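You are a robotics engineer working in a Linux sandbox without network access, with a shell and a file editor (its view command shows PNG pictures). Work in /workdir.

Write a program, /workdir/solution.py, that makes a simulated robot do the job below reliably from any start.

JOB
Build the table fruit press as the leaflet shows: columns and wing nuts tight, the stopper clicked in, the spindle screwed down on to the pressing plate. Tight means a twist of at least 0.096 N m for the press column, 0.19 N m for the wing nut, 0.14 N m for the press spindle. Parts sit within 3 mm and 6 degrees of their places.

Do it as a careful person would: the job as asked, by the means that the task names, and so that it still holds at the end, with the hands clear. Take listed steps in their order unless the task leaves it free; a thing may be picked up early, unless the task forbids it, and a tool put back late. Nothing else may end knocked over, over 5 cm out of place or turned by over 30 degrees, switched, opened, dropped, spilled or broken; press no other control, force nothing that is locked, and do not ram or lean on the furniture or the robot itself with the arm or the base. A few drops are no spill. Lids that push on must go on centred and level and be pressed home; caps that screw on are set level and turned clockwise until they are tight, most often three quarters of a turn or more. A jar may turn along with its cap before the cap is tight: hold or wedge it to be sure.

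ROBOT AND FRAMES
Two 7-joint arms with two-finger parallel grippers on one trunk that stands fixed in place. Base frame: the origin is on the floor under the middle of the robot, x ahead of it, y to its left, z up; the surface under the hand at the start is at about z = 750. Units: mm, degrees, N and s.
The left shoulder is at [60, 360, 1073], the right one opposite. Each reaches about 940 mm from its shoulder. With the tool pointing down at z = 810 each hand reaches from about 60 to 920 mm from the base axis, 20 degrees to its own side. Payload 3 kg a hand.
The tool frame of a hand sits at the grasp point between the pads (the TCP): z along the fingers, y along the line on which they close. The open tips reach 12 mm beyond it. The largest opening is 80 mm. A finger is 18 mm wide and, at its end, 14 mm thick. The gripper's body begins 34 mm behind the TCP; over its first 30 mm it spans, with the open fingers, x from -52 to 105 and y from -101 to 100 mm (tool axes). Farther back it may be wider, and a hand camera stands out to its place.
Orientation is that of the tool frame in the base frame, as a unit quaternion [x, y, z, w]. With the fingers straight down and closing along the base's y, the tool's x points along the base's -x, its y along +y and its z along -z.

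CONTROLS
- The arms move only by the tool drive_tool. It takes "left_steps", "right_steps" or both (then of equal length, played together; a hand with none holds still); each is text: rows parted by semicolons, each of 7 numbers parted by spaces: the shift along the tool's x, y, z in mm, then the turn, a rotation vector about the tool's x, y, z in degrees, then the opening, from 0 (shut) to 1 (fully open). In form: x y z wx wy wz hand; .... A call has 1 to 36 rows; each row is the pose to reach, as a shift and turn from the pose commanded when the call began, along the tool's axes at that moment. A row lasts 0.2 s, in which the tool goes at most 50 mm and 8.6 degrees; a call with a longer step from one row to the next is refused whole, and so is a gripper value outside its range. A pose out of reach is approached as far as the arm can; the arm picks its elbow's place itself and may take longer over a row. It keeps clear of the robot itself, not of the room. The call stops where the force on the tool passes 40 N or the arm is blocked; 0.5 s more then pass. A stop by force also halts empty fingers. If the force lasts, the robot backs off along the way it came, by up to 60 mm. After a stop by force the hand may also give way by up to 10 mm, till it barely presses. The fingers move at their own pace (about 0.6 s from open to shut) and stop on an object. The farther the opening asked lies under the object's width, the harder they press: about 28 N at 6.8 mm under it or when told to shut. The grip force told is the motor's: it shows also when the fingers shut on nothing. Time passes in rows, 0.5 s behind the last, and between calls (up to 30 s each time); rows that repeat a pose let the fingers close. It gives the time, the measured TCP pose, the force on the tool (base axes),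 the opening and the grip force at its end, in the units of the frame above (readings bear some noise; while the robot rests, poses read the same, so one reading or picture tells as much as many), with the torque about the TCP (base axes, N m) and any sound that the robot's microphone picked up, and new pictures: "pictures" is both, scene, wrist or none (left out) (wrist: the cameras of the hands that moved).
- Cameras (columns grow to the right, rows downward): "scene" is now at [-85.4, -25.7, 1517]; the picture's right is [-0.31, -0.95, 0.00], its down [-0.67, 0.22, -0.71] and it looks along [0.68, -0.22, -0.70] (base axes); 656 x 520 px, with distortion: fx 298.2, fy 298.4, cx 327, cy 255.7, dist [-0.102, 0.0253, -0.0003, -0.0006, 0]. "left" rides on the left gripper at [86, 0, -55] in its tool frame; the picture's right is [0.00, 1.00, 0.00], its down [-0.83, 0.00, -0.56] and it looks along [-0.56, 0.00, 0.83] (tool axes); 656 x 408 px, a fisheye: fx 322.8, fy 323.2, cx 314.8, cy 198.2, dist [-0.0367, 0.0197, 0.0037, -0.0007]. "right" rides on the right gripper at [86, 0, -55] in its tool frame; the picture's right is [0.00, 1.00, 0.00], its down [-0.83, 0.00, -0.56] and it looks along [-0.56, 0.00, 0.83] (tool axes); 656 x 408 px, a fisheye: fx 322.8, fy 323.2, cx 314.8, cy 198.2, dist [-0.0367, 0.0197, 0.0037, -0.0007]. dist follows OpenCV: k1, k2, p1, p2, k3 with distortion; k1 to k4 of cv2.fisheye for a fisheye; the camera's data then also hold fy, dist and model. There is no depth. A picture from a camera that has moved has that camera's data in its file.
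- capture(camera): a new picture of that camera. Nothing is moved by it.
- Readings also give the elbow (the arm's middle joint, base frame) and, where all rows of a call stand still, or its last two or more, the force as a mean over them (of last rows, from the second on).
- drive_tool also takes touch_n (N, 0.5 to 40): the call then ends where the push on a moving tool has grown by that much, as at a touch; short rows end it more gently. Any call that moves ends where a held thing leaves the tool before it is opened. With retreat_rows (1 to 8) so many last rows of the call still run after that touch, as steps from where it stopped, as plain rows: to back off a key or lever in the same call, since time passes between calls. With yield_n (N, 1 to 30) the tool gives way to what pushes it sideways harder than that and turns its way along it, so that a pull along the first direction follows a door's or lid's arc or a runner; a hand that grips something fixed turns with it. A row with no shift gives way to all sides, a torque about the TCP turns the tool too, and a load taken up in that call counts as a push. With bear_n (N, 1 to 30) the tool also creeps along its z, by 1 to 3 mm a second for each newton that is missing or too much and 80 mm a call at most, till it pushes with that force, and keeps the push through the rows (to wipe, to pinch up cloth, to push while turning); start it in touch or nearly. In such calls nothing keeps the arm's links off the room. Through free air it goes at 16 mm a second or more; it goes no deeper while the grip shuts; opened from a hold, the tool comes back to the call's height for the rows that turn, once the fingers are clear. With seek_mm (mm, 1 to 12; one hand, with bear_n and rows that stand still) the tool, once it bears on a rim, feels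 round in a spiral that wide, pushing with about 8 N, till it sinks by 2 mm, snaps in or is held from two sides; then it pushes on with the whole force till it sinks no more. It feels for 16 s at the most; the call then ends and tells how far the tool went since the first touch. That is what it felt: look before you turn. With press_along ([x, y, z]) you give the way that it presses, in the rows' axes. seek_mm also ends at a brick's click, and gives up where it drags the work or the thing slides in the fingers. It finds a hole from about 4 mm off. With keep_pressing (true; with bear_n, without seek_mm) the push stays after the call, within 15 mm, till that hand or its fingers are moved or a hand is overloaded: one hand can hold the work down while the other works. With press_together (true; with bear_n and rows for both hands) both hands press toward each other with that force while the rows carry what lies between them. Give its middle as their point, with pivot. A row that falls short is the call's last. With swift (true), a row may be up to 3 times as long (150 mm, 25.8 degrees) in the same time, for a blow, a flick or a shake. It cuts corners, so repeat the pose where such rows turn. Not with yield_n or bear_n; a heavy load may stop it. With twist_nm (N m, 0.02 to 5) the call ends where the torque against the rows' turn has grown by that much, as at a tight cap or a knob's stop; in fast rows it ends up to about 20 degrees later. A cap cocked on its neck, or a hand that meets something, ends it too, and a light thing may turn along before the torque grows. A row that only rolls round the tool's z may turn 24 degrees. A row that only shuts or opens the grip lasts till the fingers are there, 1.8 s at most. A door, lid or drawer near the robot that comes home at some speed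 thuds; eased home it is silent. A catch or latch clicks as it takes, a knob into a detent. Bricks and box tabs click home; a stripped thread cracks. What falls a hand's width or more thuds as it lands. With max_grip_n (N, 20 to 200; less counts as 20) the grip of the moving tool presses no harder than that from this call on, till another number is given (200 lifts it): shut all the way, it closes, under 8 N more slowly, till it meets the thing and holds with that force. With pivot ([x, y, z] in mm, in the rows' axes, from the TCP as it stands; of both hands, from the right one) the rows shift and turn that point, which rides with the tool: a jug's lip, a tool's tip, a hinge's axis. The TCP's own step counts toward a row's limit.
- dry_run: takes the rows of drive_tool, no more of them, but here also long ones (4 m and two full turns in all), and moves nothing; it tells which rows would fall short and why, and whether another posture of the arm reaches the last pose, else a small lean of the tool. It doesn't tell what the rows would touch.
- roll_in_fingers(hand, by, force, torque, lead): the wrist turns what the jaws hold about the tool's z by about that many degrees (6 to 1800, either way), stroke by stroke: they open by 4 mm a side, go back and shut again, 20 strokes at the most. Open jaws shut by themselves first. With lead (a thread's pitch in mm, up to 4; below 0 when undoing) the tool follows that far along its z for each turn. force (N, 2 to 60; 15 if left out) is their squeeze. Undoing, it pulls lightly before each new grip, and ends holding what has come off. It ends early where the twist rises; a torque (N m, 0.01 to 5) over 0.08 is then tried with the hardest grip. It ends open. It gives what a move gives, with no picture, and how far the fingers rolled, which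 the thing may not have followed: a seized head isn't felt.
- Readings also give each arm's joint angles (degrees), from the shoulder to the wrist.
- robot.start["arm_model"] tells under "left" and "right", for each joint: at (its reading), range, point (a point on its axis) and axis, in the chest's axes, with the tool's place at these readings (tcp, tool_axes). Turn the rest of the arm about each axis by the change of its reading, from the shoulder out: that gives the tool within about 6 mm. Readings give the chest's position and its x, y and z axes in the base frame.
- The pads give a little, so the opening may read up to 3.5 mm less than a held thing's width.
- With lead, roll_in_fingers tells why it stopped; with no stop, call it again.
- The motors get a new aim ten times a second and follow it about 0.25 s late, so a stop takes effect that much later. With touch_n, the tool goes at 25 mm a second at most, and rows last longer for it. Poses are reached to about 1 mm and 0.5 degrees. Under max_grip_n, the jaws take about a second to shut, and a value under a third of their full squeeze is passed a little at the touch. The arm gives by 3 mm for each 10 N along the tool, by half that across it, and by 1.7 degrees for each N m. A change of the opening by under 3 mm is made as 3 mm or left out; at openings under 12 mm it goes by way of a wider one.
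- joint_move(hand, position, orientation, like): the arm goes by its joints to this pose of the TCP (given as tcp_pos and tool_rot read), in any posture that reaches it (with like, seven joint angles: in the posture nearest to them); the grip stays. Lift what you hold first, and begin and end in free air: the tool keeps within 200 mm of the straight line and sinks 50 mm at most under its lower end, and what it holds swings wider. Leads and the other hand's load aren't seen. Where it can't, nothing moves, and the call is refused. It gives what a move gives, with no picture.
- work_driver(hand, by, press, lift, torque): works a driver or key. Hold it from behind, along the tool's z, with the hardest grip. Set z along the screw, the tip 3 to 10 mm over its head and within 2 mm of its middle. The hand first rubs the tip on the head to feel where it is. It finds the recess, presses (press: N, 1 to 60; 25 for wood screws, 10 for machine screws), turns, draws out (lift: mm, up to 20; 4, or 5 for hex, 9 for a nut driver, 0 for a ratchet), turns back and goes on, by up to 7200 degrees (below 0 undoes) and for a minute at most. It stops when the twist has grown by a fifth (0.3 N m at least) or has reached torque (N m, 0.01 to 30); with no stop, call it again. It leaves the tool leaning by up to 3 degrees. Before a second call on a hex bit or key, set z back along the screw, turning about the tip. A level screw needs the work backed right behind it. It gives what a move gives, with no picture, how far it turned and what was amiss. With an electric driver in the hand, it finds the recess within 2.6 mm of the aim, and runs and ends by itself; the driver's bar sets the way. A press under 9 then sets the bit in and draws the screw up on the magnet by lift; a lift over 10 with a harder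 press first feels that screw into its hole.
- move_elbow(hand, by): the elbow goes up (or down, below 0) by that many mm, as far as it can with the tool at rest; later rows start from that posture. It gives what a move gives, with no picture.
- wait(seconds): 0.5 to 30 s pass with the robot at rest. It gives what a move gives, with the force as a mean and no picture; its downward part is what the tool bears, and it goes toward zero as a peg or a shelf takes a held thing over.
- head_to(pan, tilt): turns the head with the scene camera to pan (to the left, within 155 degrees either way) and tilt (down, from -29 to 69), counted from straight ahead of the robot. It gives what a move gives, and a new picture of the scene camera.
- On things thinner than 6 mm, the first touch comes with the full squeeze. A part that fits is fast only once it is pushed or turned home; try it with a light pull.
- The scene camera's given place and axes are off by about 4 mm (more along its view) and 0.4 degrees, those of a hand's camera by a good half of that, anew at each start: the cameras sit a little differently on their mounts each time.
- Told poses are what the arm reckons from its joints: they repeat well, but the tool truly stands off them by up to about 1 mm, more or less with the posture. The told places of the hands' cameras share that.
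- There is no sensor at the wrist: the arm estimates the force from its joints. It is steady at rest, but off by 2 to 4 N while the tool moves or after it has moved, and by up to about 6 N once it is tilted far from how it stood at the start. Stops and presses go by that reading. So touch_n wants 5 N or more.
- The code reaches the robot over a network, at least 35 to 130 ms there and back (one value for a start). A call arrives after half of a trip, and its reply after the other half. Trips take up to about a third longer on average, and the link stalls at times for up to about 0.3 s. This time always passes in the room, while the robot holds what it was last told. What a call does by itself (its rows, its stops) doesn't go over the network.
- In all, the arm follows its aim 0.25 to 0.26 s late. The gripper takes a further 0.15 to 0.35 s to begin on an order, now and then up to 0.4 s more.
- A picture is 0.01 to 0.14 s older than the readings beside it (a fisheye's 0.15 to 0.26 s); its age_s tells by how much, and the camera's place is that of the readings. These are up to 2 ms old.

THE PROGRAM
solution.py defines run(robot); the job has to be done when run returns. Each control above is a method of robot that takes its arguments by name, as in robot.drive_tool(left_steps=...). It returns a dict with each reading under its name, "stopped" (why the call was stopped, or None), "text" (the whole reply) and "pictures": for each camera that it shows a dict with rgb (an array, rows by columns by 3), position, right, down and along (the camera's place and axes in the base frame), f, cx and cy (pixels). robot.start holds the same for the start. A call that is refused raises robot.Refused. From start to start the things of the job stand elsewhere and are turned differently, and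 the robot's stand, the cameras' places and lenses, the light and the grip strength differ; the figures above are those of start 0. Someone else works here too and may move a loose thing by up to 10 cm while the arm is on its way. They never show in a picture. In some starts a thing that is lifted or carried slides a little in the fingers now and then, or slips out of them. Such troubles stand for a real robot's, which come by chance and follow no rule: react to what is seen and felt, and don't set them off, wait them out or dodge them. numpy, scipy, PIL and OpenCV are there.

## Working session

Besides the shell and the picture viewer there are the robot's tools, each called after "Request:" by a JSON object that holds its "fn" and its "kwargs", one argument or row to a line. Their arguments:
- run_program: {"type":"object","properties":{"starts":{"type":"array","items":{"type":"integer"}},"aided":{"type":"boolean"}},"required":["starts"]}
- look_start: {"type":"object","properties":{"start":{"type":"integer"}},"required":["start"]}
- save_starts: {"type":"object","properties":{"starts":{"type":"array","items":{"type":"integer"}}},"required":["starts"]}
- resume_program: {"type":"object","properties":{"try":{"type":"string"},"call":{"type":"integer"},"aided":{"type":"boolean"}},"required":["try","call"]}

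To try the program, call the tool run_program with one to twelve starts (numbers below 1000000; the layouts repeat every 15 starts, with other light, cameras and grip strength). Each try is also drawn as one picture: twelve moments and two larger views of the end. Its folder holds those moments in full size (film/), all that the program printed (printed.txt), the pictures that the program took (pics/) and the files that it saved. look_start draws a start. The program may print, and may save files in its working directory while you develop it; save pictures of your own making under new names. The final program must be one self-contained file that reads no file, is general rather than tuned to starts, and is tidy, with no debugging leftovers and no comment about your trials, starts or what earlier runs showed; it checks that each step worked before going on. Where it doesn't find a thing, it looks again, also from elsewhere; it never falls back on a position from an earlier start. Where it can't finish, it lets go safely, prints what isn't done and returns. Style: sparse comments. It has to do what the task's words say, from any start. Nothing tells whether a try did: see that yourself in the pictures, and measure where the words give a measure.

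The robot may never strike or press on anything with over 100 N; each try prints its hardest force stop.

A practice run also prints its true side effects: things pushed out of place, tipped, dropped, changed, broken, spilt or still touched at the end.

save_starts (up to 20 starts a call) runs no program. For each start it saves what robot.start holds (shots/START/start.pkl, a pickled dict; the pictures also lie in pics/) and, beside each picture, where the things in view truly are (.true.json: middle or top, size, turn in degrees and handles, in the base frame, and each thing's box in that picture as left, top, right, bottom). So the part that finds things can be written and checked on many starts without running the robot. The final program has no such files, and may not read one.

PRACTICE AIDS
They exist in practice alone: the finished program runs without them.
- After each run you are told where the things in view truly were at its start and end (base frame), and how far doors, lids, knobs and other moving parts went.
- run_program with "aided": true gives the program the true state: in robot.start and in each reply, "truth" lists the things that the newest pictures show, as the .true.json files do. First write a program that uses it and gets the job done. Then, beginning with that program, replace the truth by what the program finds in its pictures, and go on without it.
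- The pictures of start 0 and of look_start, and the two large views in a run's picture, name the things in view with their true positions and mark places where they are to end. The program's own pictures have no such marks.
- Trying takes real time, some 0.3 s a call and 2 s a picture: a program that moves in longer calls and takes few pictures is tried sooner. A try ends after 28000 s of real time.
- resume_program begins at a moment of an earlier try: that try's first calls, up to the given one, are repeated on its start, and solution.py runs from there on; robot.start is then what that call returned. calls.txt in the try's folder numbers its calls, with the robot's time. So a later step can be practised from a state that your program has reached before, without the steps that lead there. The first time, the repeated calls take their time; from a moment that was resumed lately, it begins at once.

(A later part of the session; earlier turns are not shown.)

View /workdir/v.png

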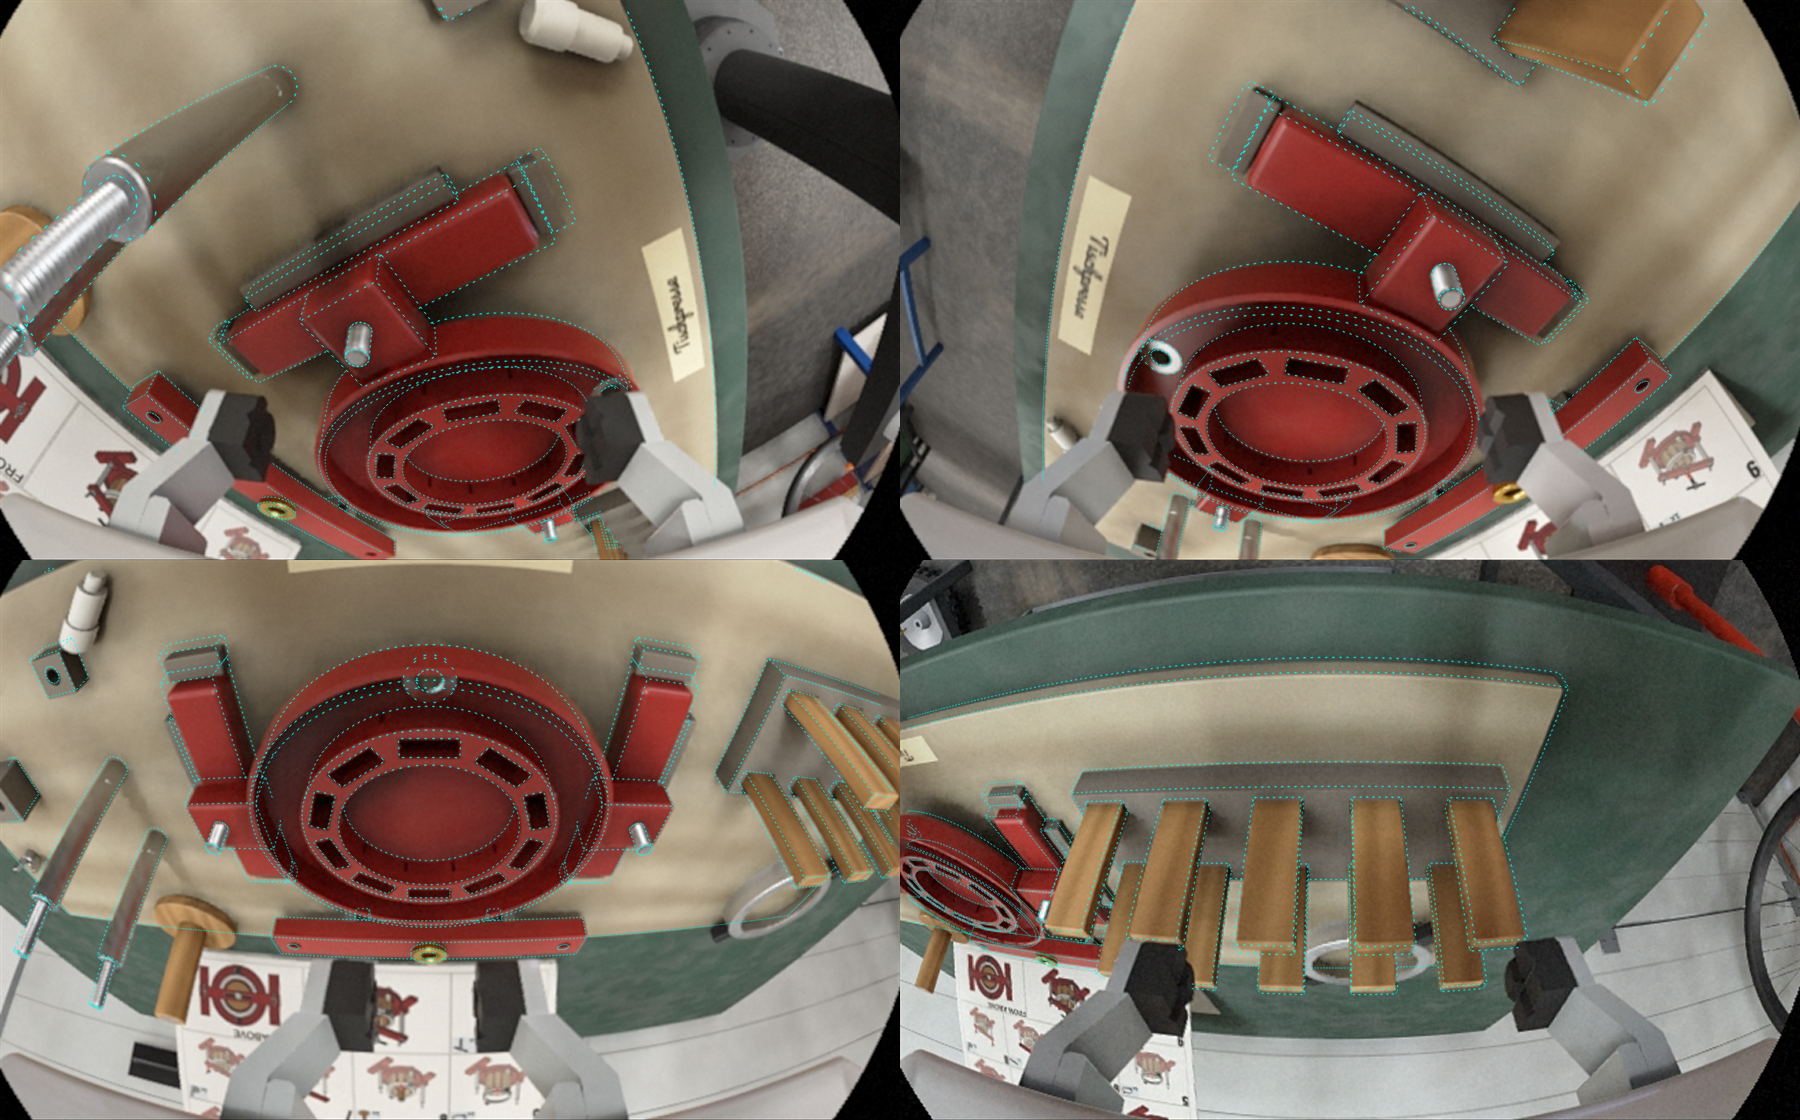

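```bash
cd /workdir && ls -la . src dev && cat build.sh
```

```text
.:
total 27536
drwxr-xr-x  8 agent agent    4096 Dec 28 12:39 .
drwxr-xr-x 22 root  root     4096 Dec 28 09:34 ..
-rwxr-xr-x  1 agent agent      54 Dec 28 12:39 build.sh
drwxr-xr-x  2 agent agent    4096 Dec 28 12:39 dev
-rw-r--r--  1 agent agent 5410410 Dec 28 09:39 m_left.png
-rw-r--r--  1 agent agent 5732679 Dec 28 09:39 m_right.png
-rw-r--r--  1 agent agent 7042795 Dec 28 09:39 m_scene.png
drwxr-xr-x  2 agent agent    4096 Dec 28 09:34 pics
drwxr-xr-x 33 agent agent    4096 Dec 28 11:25 runs
drwxr-xr-x 17 agent agent    4096 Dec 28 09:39 shots
-rw-r--r--  1 agent agent   13776 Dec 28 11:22 solution.py
drwxr-xr-x  2 agent agent    4096 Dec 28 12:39 src
drwxr-xr-x  3 agent agent    4096 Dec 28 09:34 start0
-rw-r--r--  1 agent agent 2614807 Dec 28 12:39 v.png
-rw-r--r--  1 agent agent 2601798 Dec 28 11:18 v2.png
-rw-r--r--  1 agent agent 4722323 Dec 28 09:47 v3.png

dev:
total 80
drwxr-xr-x 2 agent agent  4096 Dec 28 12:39 .
drwxr-xr-x 8 agent agent  4096 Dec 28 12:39 ..
-rw-r--r-- 1 agent agent  3000 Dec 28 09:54 calib_try.py
-rw-r--r-- 1 agent agent  4302 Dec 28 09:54 camlib.py
-rw-r--r-- 1 agent agent  1308 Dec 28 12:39 dl.py
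-rw-r--r-- 1 agent agent 11170 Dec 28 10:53 expB.py
-rw-r--r-- 1 agent agent  5961 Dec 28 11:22 expC_body.py
-rw-r--r-- 1 agent agent  4405 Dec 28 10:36 lib0.py
-rw-r--r-- 1 agent agent 25535 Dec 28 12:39 sol.py

src:
total 36
drwxr-xr-x 2 agent agent  4096 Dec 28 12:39 .
drwxr-xr-x 8 agent agent  4096 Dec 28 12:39 ..
-rw-r--r-- 1 agent agent  7815 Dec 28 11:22 10_motion.py
-rw-r--r-- 1 agent agent  6171 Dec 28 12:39 20_shapes.py
-rw-r--r-- 1 agent agent 11549 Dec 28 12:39 30_vision.py
#!/bin/sh
cd /workdir; cat src/[0-9]*.py > dev/sol.py
```

```bash
cd /workdir && cat src/10_motion.py
```

```text
"""Builds the table fruit press in the order of its leaflet."""
import cv2
import numpy as np
from scipy.ndimage import gaussian_filter1d, map_coordinates
from scipy.optimize import least_squares
from scipy.spatial.transform import Rotation

X, Y, Z = np.eye(3)
DOWN = np.diag([-1.0, 1.0, -1.0])
norm = np.linalg.norm


class Trouble(Exception):
    """A step went wrong and may be tried again after a new look."""


class Dropped(Trouble):
    """The part left the fingers."""


# ---------------------------------------------------------------- geometry

def turn(axis, degrees):
    return Rotation.from_rotvec(np.multiply(axis, degrees), degrees=True).as_matrix()


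def rotvec(matrix):
    return Rotation.from_matrix(matrix).as_rotvec(degrees=True)


def frame(at=(0, 0, 0), rot=np.eye(3)):
    pose = np.eye(4)
    pose[:3, :3], pose[:3, 3] = rot, at
    return pose


def inverse(pose):
    return frame(-pose[:3, :3].T @ pose[:3, 3], pose[:3, :3].T)


def carry(pose, points):
    return np.asarray(points, float) @ pose[:3, :3].T + pose[:3, 3]


def moved(pose, shift):
    return frame(pose[:3, 3] + shift, pose[:3, :3])


def at_height(pose, z):
    return moved(pose, (z - pose[2, 3]) * Z)


def heading(degrees):
    return turn(Z, degrees)[:, 0]


def bearing(vector):
    return np.degrees(np.arctan2(vector[1], vector[0]))


def wrap(degrees, period=360):
    return (degrees + period / 2) % period - period / 2


def between(a, b):
    """The shortest rotation from direction a to direction b, as a rotation vector."""
    axis = np.cross(a, b)
    return axis * np.degrees(np.arctan2(norm(axis), np.dot(a, b))) / max(norm(axis), 1e-12)


def upright(at, yaw):
    return frame(at, turn(Z, yaw) @ DOWN)


# ---------------------------------------------------------------- arms

class Arm:
    """One arm. Rows count from the commanded pose, so that pose is tracked as `aim`."""

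    def __init__(self, robot, side):
        self.robot, self.side = robot, side
        model = robot.start['arm_model'][side]
        self.shoulder = np.add(model['point'][0], robot.start['chest position'])
        self.sense = np.sign(model['axis'][6][2])
        self.roll_range = sorted(self.sense * np.array(model['range'][6]))
        self.read(robot.start)
        self.aim, self.opening = self.pose, self.gap

    def read(self, reply):
        side = self.side
        self.reply = reply
        self.pose = frame(reply[side + '_tcp_pos'], Rotation.from_quat(reply[side + '_tool_rot']).as_matrix())
        self.gap = reply[side + '_finger_gap']
        self.force = np.array(reply[side + '_ft_force'])
        self.stopped = reply['stopped'] or ''
        return reply

    def azimuth(self, at):
        return bearing(at - self.shoulder)

    def split(self, pose):
        """Place, lean and yaw of a pose, the yaw wound as the wrist has to wind it."""
        lean = between(-Z, pose[:3, 2])
        yaw = bearing(-(turn(lean, 1).T @ pose[:3, 0]))
        middle = self.azimuth(pose[:3, 3]) + np.mean(self.roll_range)
        return np.r_[pose[:3, 3], lean, middle + wrap(yaw - middle)]

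    @staticmethod
    def join(state):
        return frame(state[:3], turn(state[3:6], 1) @ turn(Z, state[6]) @ DOWN)

    def steps(self, start, goals, step, degrees):
        poses, old = [], self.split(start)
        for goal in goals:
            new = self.split(goal)
            change = new - old
            count = max(1, int(np.ceil(max(norm(change[:3]) / step, norm(change[3:]) / degrees) - 1e-6)))
            poses += [self.join(old + change * k / count) for k in range(1, count + 1)]
            old = new
        return poses

    def rows(self, poses, openings):
        lines, spin = [], np.zeros(3)
        for pose, opening in zip(poses, openings):
            step = inverse(self.aim) @ pose
            short = rotvec(step[:3, :3])
            spin = min(short, short * (1 - 360 / max(norm(short), 1e-9)), key=lambda v: norm(v - spin))
            lines.append(' '.join('%.3f' % v for v in (*step[:3, 3], *spin, np.clip(opening / 80, 0, 1))))
        return {self.side + '_steps': ';'.join(lines)}

    def drive(self, poses, openings, **options):
        """Plays one call; tells whether its last row was reached."""
        self.read(self.robot.drive_tool(**self.rows(poses, openings), **options))
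        self.opening = openings[-1]
        miss = inverse(poses[-1]) @ self.pose
        if 'on the row' in self.stopped and 'touch_n' in options:
            start, way = self.aim[:3, 3], poses[-1][:3, 3] - self.aim[:3, 3]
            self.aim = moved(self.aim, way * np.dot(self.pose[:3, 3] - start, way) / max(way @ way, 1e-9))
            if norm(self.aim[:3, 3] - self.pose[:3, 3]) > 3:
                self.aim = self.pose
        elif self.stopped or norm(miss[:3, 3]) > 4 or norm(rotvec(miss[:3, :3])) > 4:
            self.aim = self.pose
        else:
            self.aim = poses[-1]
            return True
        if 'left the tool' in self.stopped:
            raise Dropped('it left the fingers')
        return False

    def move(self, *goals, opening=None, step=70, degrees=19, rest=1, **options):
        """Moves through the goals; tells whether the last one was reached."""
        poses = self.steps(self.aim, goals, step, degrees)
        poses += poses[-1:] * rest
        opening = self.opening if opening is None else opening
        if step > 48 or degrees > 8.4:
            options['swift'] = True
        pictures = options.pop('pictures', 'none')
        for first in range(0, len(poses), 36):
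            part = poses[first:first + 36]
            last = first + 36 >= len(poses)
            if not self.drive(part, [opening] * len(part), pictures=pictures if last else 'none', **options):
                return False
        return True

    def shift(self, by, **options):
        return self.move(moved(self.aim, by), **{'step': 40, 'degrees': 8, **options})

    def feel(self, by, newtons=6, step=4, **options):
        """A guarded straight move; tells whether it touched."""
        return not self.shift(by, step=step, rest=0, touch_n=newtons, **options)

    def settle(self, goal, point=(0, 0, 0), within=0.35):
        """Takes out the tracking error of a point that rides with the tool."""
        for _ in range(3):
            miss = carry(goal, point) - carry(self.pose, point)
            if norm(miss[:2]) < within:
                break
            self.shift(0.8 * miss, rest=0)

    def fingers(self, opening, **options):
        self.drive([self.aim] * 2, [opening] * 2, **options)

    def bear(self, newtons, rows=4, **options):
        along = list(self.aim[:3, :3].T @ -Z)
        still = self.rows([self.aim] * rows, [self.opening] * rows)
        self.read(self.robot.drive_tool(**still, bear_n=newtons, press_along=along, **options))
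        self.aim = self.pose if self.stopped else at_height(self.aim, self.pose[2, 3] - 0.3 * newtons)
        if 'left the tool' in self.stopped:
            raise Dropped('it left the fingers')

    def roll(self, degrees, sink=0, opening=None, wait=0, rate=23.5, **options):
        """Turns about the tool's own axis, clockwise from above when it points down."""
        count = int(np.ceil(abs(degrees) / rate))
        poses = [self.aim @ frame(Z * sink * k / count, turn(Z, degrees * k / count)) for k in range(1, count + 1)]
        poses = [self.aim] * wait + poses
        if sink and rate > 8.4:
            options['swift'] = True
        return self.drive(poses, [self.opening if opening is None else opening] * len(poses), **options)

    def tighten(self, degrees, torque, lead):
        self.read(self.robot.roll_in_fingers(hand=self.side, by=degrees, force=20, torque=torque, lead=lead))
        self.aim, self.opening = self.pose, self.gap
        return 'twist' in self.stopped
```

```bash
cd /workdir && cat src/20_shapes.py src/30_vision.py dev/dl.py
```

```text
# ---------------------------------------------------------------- shapes

def prism(outline, low, high, pose=np.eye(4), smooth=False, hollow=False, seen=True, hard=True):
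    """A convex solid: its face planes and points along its edges.

    An edge point is a row of place, direction, two face normals, sharpness and length.
    """
    ring = np.c_[np.array(outline, float), np.zeros(len(outline))]
    sides = np.roll(ring, -1, 0) - ring
    normals = np.cross(sides, Z) / norm(sides, axis=1)[:, None]
    facing = -normals if hollow else normals
    spacing = 3 if seen else 8
    rows = []

    def edge(start, way, one, two, sharp, bulge=False):
        count = max(1, round(norm(way) / spacing))
        for k in range(count):
            point, along = start + way * (k + 0.5) / count, way / norm(way)
            if bulge:
                point[:2] *= norm(start[:2]) / norm(point[:2])
                along = np.cross(Z, point) / norm(point[:2])
            rows.append([*point, *along, *one, *two, sharp, norm(way) / count])

    for k, corner in enumerate(ring):
        edge(corner + low * Z, sides[k], facing[k], -Z, True, smooth)
        edge(corner + high * Z, sides[k], facing[k], Z, True, smooth)
        if not hollow:
            edge(corner + low * Z, (high - low) * Z, facing[k - 1], facing[k], not smooth)
    edges = np.array(rows)
    edges[:, :12] = (edges[:, :12].reshape(-1, 3) @ pose[:3, :3].T).reshape(-1, 12)
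    edges[:, :3] += pose[:3, 3]
    planes = np.r_[np.c_[normals, -(normals * ring).sum(1)], [[0, 0, -1, low], [0, 0, 1, -high]]]
    planes = planes[np.arange(18) % len(planes)] @ inverse(pose)
    corners = carry(pose, np.r_[ring + low * Z, ring + high * Z][np.arange(32) % (2 * len(ring))])
    return dict(edges=edges, planes=planes, corners=corners, seen=seen, hard=hard and not hollow)


def block(x0, x1, y0, y1, z0, z1, pose=np.eye(4), **how):
    return prism([(x0, y0), (x1, y0), (x1, y1), (x0, y1)], z0, z1, pose, **how)


def rod(radius, low, high, x=0, y=0, rot=np.eye(3), z=0, **how):
    outline = [radius * heading(a)[:2] for a in np.arange(16) * 22.5]
    return prism(outline, low, high, frame((x, y, z), rot), smooth=True, **how)


def tube(inner, outer, low, high):
    """A ring: round edges for the eye, straight pieces for what it hides and blocks."""
    a, b = heading(-15)[:2], heading(15)[:2]
    pieces = [prism([inner * 1.04 * a, outer * a, outer * b, inner * 1.04 * b], low, high,
                    frame(rot=turn(Z, 30 * k)), seen=False) for k in range(12)]
    return [rod(outer, low, high, hard=False), rod(inner, low, high, hollow=True), *pieces]


class Shape:
    def __init__(self, *solids):
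        hard = [solid for solid in solids if solid['hard']]
        self.edges = np.concatenate([solid['edges'] for solid in solids if solid['seen']] or [np.zeros((0, 14))])
        self.planes = np.array([solid['planes'] for solid in hard])
        self.corners = np.array([solid['corners'] for solid in hard])
        self.points = np.concatenate([solid['edges'][:, :3] for solid in hard])
        self.middle = (self.points.min(0) + self.points.max(0)) / 2
        self.radius = norm(self.points - self.middle, axis=1).max()


class Thing:
    def __init__(self, name, shape, pose):
        self.name, self.shape, self.pose = name, shape, pose

    @property
    def middle(self):
        return carry(self.pose, self.shape.middle)


# Sizes are those of the kit. Parts have their origin at the foot, with z up as they are mounted.
SIDEWAYS = turn(X, 90)
POCKETS = [frame(50 * heading(36 * k), turn(Z, 36 * k)) for k in range(10)]
SLOTS = [frame((x, 188 + 46 * k, 4)) for k in range(5) for x in (-78, -22)]
WING = [(7.5, 1.5), (15, 6), (19, 15), (17, 20), (12, 19), (7.5, 9)]

BASE = Shape(
    *tube(79, 82, 16, 44), *tube(41.5, 58.5, 24, 40), rod(79, 16, 24, seen=False),
    *[block(-4.6, 4.6, -11.6, 11.6, 24, 40, pocket, hollow=True) for pocket in POCKETS],
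    *[block(-75, 75, y - 14, y + 14, 0, 18) for y in (-105, 105)],
    *[block(-17, 17, y - 20, y + 20, 18, 36) for y in (-100, 100)],
    *[rod(4, 36, 50, 0, y) for y in (-105, 105)],
    rod(10, 22, 24.5, -70.5), rod(5, 22, 24.5, -70.5, hollow=True))
BOARD = Shape(block(-140, 190, -410, 410, -12, 0))
RACK = Shape(block(-90, -10, 170, 390, 0, 16),
             *[block(-4.8, 4.8, -11.8, 11.8, -4, 12, slot, hollow=True) for slot in SLOTS])
HOLDERS = Shape(
    block(-102, -78, -202, -178, 0, 13), rod(5, 0, 13, -90, -190, hollow=True),
    block(-33, 3, -323.7, -287.7, 0, 27), rod(6.5, 0, 27, -15, -305.7, hollow=True),
    *[rod(3.5, 0, 10, x, y) for x, y in ((-90, -270), (-90, -340), (-15, -190), (50, -190))],
    *[block(135, 165, y - 5, y + 5, 0, 10) for y in (-50, 50)],
    *[block(x - 5, x + 5, y - 15, y + 15, 0, 10) for x in (-81, 81) for y in (-105, 105)],
    *[block(-50, 50, y - 4, y + 4, 0, 10) for y in (-124, 124)])
STOPPER = Shape(rod(5, 0, 7), rod(8, 7, 25), rod(9, 25, 39))
COLUMN = Shape(rod(8, 0, 97), rod(4, 97, 127))
SLAT = Shape(block(-4.3, 4.3, -11.3, 11.3, 0, 85))
HOOP = Shape(*tube(46.5, 60, 0, 19), block(60, 78, -6.8, 6.8, 0, 19), block(-78, -60, -6.8, 6.8, 0, 19))
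PLATE = Shape(rod(40.5, 0, 12), rod(14, 12, 99))
BAR = Shape(block(-15, 15, -120, 120, 0, 18), rod(13, 18, 22), rod(6.5, 0, 22, hollow=True),
            *[rod(4.5, 0, 18, 0, y, hollow=True) for y in (-105, 105)])
NUT = Shape(rod(8, 0, 10), rod(4.2, 0, 10, hollow=True),
            *[prism(WING, -1.5, 1.5, frame(rot=turn(Z, a) @ SIDEWAYS)) for a in (0, 180)])
SPINDLE = Shape(rod(5.6, 0, 62), rod(10, 62, 82), rod(4.5, -45, 45, rot=turn(Y, 90), z=73))

FINGER = Shape(block(-9, 9, 0, 14, -7, 12, seen=False),
               prism([(0, -7), (14, -7), (26, -25), (26, -34), (8, -34)][::-1], -10, 10,
                     frame(rot=np.array([Y, Z, X]).T), seen=False))
PALM = Shape(block(-22, 22, -102, 102, -100, -33, seen=False), block(-54, -22, -20, 20, -86, -43, seen=False),
             rod(48, -250, -103, seen=False))
CAMERA = Shape(block(70, 110, -17, 17, -84, -45, seen=False), block(22, 70, -15, 15, -100, -72, seen=False))
LENS = frame((86, 0, -55), np.array([[0, -0.8265, -0.563], [1, 0, 0], [0, -0.563, 0.8265]]))


# ---------------------------------------------------------------- pictures

BINS = 8


def pierced(points, eye, planes):
    """Which lines of sight from the points to the eye pass through one of the solids."""
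    if not len(planes) or not len(points):
        return np.zeros(len(points), bool)
    flat = planes.reshape(-1, 4).astype(np.float32)
    near = (points.astype(np.float32) @ flat[:, :3].T + flat[:, 3] + 0.5).reshape(len(points), *planes.shape[:2])
    far = (flat[:, :3] @ eye.astype(np.float32) + flat[:, 3] + 0.5).reshape(planes.shape[:2])
    crossing = near / (near - far + 1e-9)
    enter = np.where(near > 0, np.where(far < 0, crossing, 2), 0).max(2)
    leave = np.where(far > 0, crossing, 1).min(2)
    return (enter < leave).any(1)


class View:
    """A picture from a hand's camera, with the edges in it."""

    def __init__(self, picture, correction=np.eye(4), tool=None, gap=80):
        self.rgb = picture['rgb'].astype(np.float32)
        self.focal = np.array([picture['f'], picture.get('fy', picture['f'])])
        self.centre = np.array([picture['cx'], picture['cy']])
        self.dist = picture['dist']
        self.fisheye = picture.get('model') == 'fisheye'
        axes = Rotation.from_matrix(np.array([picture[k] for k in ('right', 'down', 'along')]).T).as_matrix()
        self.told = frame(picture['position'], axes)
        self.pose = self.told @ correction
        self.hand = []
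        if tool is not None:
            self.hand = [Thing('hand', PALM, tool)] + [
                Thing('hand', FINGER, tool @ frame(rot=turn(Z, a)) @ frame((gap / 2 - 0.5) * Y)) for a in (0, 180)]
        self.gaps, self.maps = None, {}

    @property
    def eye(self):
        return self.pose[:3, 3]

    def pixels(self, local):
        x, y, z = local[..., 0], local[..., 1], local[..., 2]
        k, r = self.dist, np.hypot(x, y) + 1e-9
        if self.fisheye:
            angle = np.minimum(np.arctan2(r, z), 1.5)
            s = angle * angle
            bent = angle * (1 + s * (k[0] + s * (k[1] + s * (k[2] + s * k[3]))))
        else:
            slope = np.minimum(r / np.maximum(z, 1e-6), 2)
            s = slope * slope
            bent = slope * (1 + s * (k[0] + s * (k[1] + s * k[4])))
        return local[..., :2] * (bent / r)[..., None] * self.focal + self.centre

    def project(self, points):
        return self.pixels((points - self.eye) @ self.pose[:3, :3])

    def inside(self, uv, border=5):
        size = np.array(self.rgb.shape[1::-1])
        return ((uv > border) & (uv < size - 1 - border)).all(-1) & (norm(uv - self.centre, axis=-1) < 345 - border)

    def cell(self, uv):
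        return (np.clip(uv[..., 1] + 0.5, 0, self.rgb.shape[0] - 1).astype(int),
                np.clip(uv[..., 0] + 0.5, 0, self.rgb.shape[1] - 1).astype(int))

    def blockers(self, things, at, radius):
        """The planes of the solids that may stand between the camera and a ball."""
        found = [np.zeros((0, 18, 4))]
        for thing in things + self.hand:
            planes = thing.shape.planes @ inverse(thing.pose)
            ends = planes @ np.array([[*at, 1], [*self.eye, 1]]).T
            steps = np.linspace(0, 1, 25)
            distance = (ends[..., :1] * (1 - steps) + ends[..., 1:] * steps).max(1)
            found.append(planes[(distance < radius * (1 - steps) + norm(at - self.eye) / 48).any(1)])
        return np.concatenate(found)

    def outline(self, shape, pose, blockers=None, most=None):
        """The visible edge points of a shape: places, directions and lengths."""
        edges = shape.edges
        eye = carry(inverse(pose), self.eye)
        sight = eye - edges[:, :3]
        one, two = (sight * edges[:, 6:9]).sum(1) > 0, (sight * edges[:, 9:12]).sum(1) > 0
        edges = edges[(one != two) | (one & (edges[:, 12] > 0))]
        stride = -(-len(edges) // most) if most and len(edges) else 1
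        edges = edges[::stride]
        points = carry(pose, edges[:, :3])
        keep = self.inside(self.project(points))
        if blockers is not None:
            keep[keep] = ~pierced(points[keep], self.eye, np.r_[shape.planes @ inverse(pose), blockers])
        return points[keep], edges[keep, 3:6] @ pose[:3, :3].T, edges[keep, 13] * stride

    def across(self, points, directions):
        """Pixels of edge points, the unit normals there, and pixels to the millimetre along the edge."""
        uv = self.project(points)
        along = (self.project(points + 0.1 * directions) - uv) * 10
        scale = norm(along, axis=-1) + 1e-9
        return uv, along[..., ::-1] * [-1, 1] / scale[..., None], scale

    def trace(self, uv, normals, reach):
        """How far along each normal the picture has its edge, and how clear that edge is."""
        steps = np.arange(-reach - 2, reach + 2.1, 0.5)
        profile = 0
        for side in (-1, 0, 1):
            grid = uv[:, None] + normals[:, None] * steps[:, None] + side * (normals[:, ::-1] * [-1, 1])[:, None]
            profile = profile + cv2.remap(self.rgb, grid.astype(np.float32), None, cv2.INTER_LINEAR) / 3
        slope = norm(gaussian_filter1d(profile, 1.4, axis=1, order=1), axis=2)
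        contrast = slope / (profile.mean((1, 2))[:, None] + 40)
        peak = (slope[:, 1:-1] >= slope[:, :-2]) & (slope[:, 1:-1] > slope[:, 2:]) & (abs(steps[1:-1]) <= reach)
        worth = peak * np.sqrt(contrast[:, 1:-1]) * np.exp(-(steps[1:-1] / reach) ** 2)
        rows, best = np.arange(len(uv)), worth.argmax(1) + 1
        a, b, c = slope[rows, best - 1], slope[rows, best], slope[rows, best + 1]
        offset = steps[best] + 0.5 * np.clip((a - c) / (2 * (a - 2 * b + c) - 1e-9), -1, 1)
        return offset, np.clip(contrast[rows, best] / 0.03 - 0.35, 0, 1) * (worth.max(1) > 0)

    def find_edges(self):
        """Edge pixels by direction."""
        soft = cv2.GaussianBlur(self.rgb, (0, 0), 0.8)
        gx, gy = (cv2.Sobel(soft, cv2.CV_32F, *order, scale=0.125) for order in ((1, 0), (0, 1)))
        xx, yy, xy = (gx * gx).sum(2), (gy * gy).sum(2), (gx * gy).sum(2)
        angle = 0.5 * np.arctan2(2 * xy, xx - yy)
        size = np.sqrt((xx + yy + np.hypot(xx - yy, 2 * xy)) / 2) / (cv2.blur(soft.mean(2), (5, 5)) + 40)
        low = max(0.022, 3.2 * np.percentile(size, 35))
        thin = cv2.Canny((1000 * size * np.cos(angle)).astype(np.int16), (1000 * size * np.sin(angle)).astype(np.int16),
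                         1000 * low, 1700 * low, L2gradient=True) > 0
        return [thin & (abs(wrap(np.degrees(angle) - 180 * k / BINS, 180)) < 19) for k in range(BINS)]

    @staticmethod
    def bin(normals):
        return np.round(np.arctan2(normals[..., 1], normals[..., 0]) * BINS / np.pi).astype(int) % BINS

    def cover(self, things, grow=3):
        """The pixels that the things take up."""
        mask = np.zeros(self.rgb.shape[:2], np.uint8)
        for thing in things:
            for corners in carry(thing.pose, thing.shape.corners):
                ahead = (corners - self.eye) @ self.pose[:3, 2] > -5
                if ahead.any():
                    cv2.fillConvexPoly(mask, cv2.convexHull(np.round(self.project(corners[ahead])).astype(np.int32)), 1)
        return cv2.dilate(mask, np.ones((2 * grow + 1,) * 2, np.uint8)) > 0

    def explain(self, things):
        """Keeps the edges that the known things do not account for."""
        known = np.zeros((BINS, *self.rgb.shape[:2]), np.uint8)
        for thing in things:
            points, directions, _ = self.outline(thing.shape, thing.pose)
            bins = self.bin(self.across(points, directions)[1])
            for step in np.linspace(-1.5, 1.5, 5):
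                known[(bins, *self.cell(self.project(points + step * directions)))] = 1
        known = known | np.roll(known, 1, 0) | np.roll(known, -1, 0)
        hand = self.cover(self.hand)
        self.strange = np.array([edges & ~hand & (cv2.dilate(mask, np.ones((7, 7), np.uint8)) == 0)
                                 for edges, mask in zip(self.find_edges(), known)])
        self.gaps = np.array([cv2.distanceTransform((~edges).astype(np.uint8), cv2.DIST_L2, 3) for edges in self.strange])
        self.maps = {}

    def support(self, blur):
        """By direction, how much nearer each pixel is to an unexplained edge than chance has it."""
        blur = max(1.0, round(blur * 2) / 2)
        if blur not in self.maps:
            near = np.exp(-0.5 * (self.gaps / np.float32(blur)) ** 2)
            self.maps[blur] = near - cv2.GaussianBlur(near.mean(0), (0, 0), 3 + blur)
        return self.maps[blur]


def nudge(change):
    return frame(change[:3], turn(change[3:], 1))


def fit(shape, pose, views, things, spread, pivot=None, reaches=(6, 4, 3, 2, 2), lens_spread=None, most=300):
    """Moves a shape till its edges lie on those in the pictures.

    `spread` is how far it may be off, in mm and degrees about the axes of `pivot`. With `lens_spread`
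    the views' common mounting error is found along with it.
    """
    pivot = frame(carry(pose, shape.middle)) if pivot is None else pivot
    prior = 1 / np.maximum(np.r_[spread, np.zeros(6) if lens_spread is None else lens_spread], 1e-4) ** 2
    blockers = [view.blockers(things, carry(pose, shape.middle), shape.radius + 5) for view in views]
    change = np.zeros(12)
    if lens_spread is not None:
        lens = inverse(views[0].told) @ views[0].pose
        change[6:] = [*lens[:3, 3], *rotvec(lens[:3, :3])]
    found = pose
    for reach in reaches:
        slopes, offsets, weights = [np.zeros((0, 12))], [[]], [[]]
        for view, planes in zip(views, blockers):
            points, directions, lengths = view.outline(shape, found, planes, most)
            if not len(points):
                continue
            uv, normals, scale = view.across(points, directions)
            offset, clear = view.trace(uv, normals, reach)
            pull = np.stack([((view.project(points + 0.1 * axis) - uv) * normals).sum(1) * 10 for axis in np.eye(3)], 1)
            parts = []
            for sign, about in ((1, pivot @ frame(change[:3])), (-1, view.pose)):
                parts += [sign * pull @ about[:3, :3],
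                          sign * np.radians(np.cross(points - about[:3, 3], pull)) @ about[:3, :3]]
            slopes.append(np.hstack(parts))
            offsets.append(offset)
            weights.append(clear * np.minimum(lengths * scale / 5, 1))
        slopes, offsets, weights = map(np.concatenate, (slopes, offsets, weights))
        step = np.zeros(12)
        for _ in range(5):
            trust = weights / (1 + ((offsets - slopes @ step) / (0.3 * reach)) ** 2) ** 2
            step = np.linalg.solve(slopes.T * trust @ slopes + np.diag(prior), slopes.T * trust @ offsets - prior * change)
        change += step
        found = pivot @ nudge(change[:6]) @ inverse(pivot) @ pose
        if lens_spread is not None:
            for view in views:
                view.pose = view.told @ nudge(change[6:])
    return found


def agreement(shape, pose, views, things):
    """The share of a shape's visible edges that the pictures confirm, and the share in view."""
    good = shown = 0
    for view in views:
        blockers = view.blockers(things, carry(pose, shape.middle), shape.radius)
        points, directions, lengths = view.outline(shape, pose, blockers, 300)
        if len(points):
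            uv, normals, scale = view.across(points, directions)
            good += view.support(1.2)[(view.bin(normals), *view.cell(uv))] @ (lengths * scale)
            shown += lengths @ scale
    return good / (shown + 40), shown
import sys; sys.path.insert(0,'/workdir/dev')
from sol import *
import camlib, glob, json, time
from camlib import sheet
np.set_printoptions(suppress=True,precision=2,linewidth=200)
def V(f,corr=None,gap=80):
    if not f.startswith('/'): 
        r,n=f.split(':'); f=glob.glob('/workdir/runs/%s/pics/%s_*.png'%(r,n))[0]
    d=camlib.load(f)
    if corr is None: corr=nudge(np.array(camlib.CAL0['left' if 'left' in f else 'right']))
    v=View(d); v=View(d,corr,v.told@inverse(LENS),gap); v.f=f; return v
def draw(v,things,at=None,r=60,size=400,occl=True,gamma=.8,others=[]):
    if at is None: s=size/408; o=np.zeros(2); W,H=int(656*s),size
    else:
        rp=r*323/norm(at-v.eye); s=size/2/rp; o=v.project(np.array(at,float))-rp; W=H=size
    im=cv2.warpAffine(v.rgb,np.float32([[s,0,-o[0]*s],[0,s,-o[1]*s]]),(W,H),flags=cv2.INTER_CUBIC)
    im=np.ascontiguousarray((255*np.clip(im/255,0,1)**gamma).astype(np.uint8))
    for t in things:
        b=v.blockers([x for x in things+others if x is not t],t.middle,t.shape.radius) if occl else None
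        P,T,L=v.outline(t.shape,t.pose,b)
        for p,q in zip(v.project(P-T*.35),v.project(P+T*.35)):
            cv2.line(im,tuple(((p-o)*s*16).astype(int)),tuple(((q-o)*s*16).astype(int)),(0,255,255),1,cv2.LINE_AA,4)
    return im
C0=frame((630,-210,762))
```

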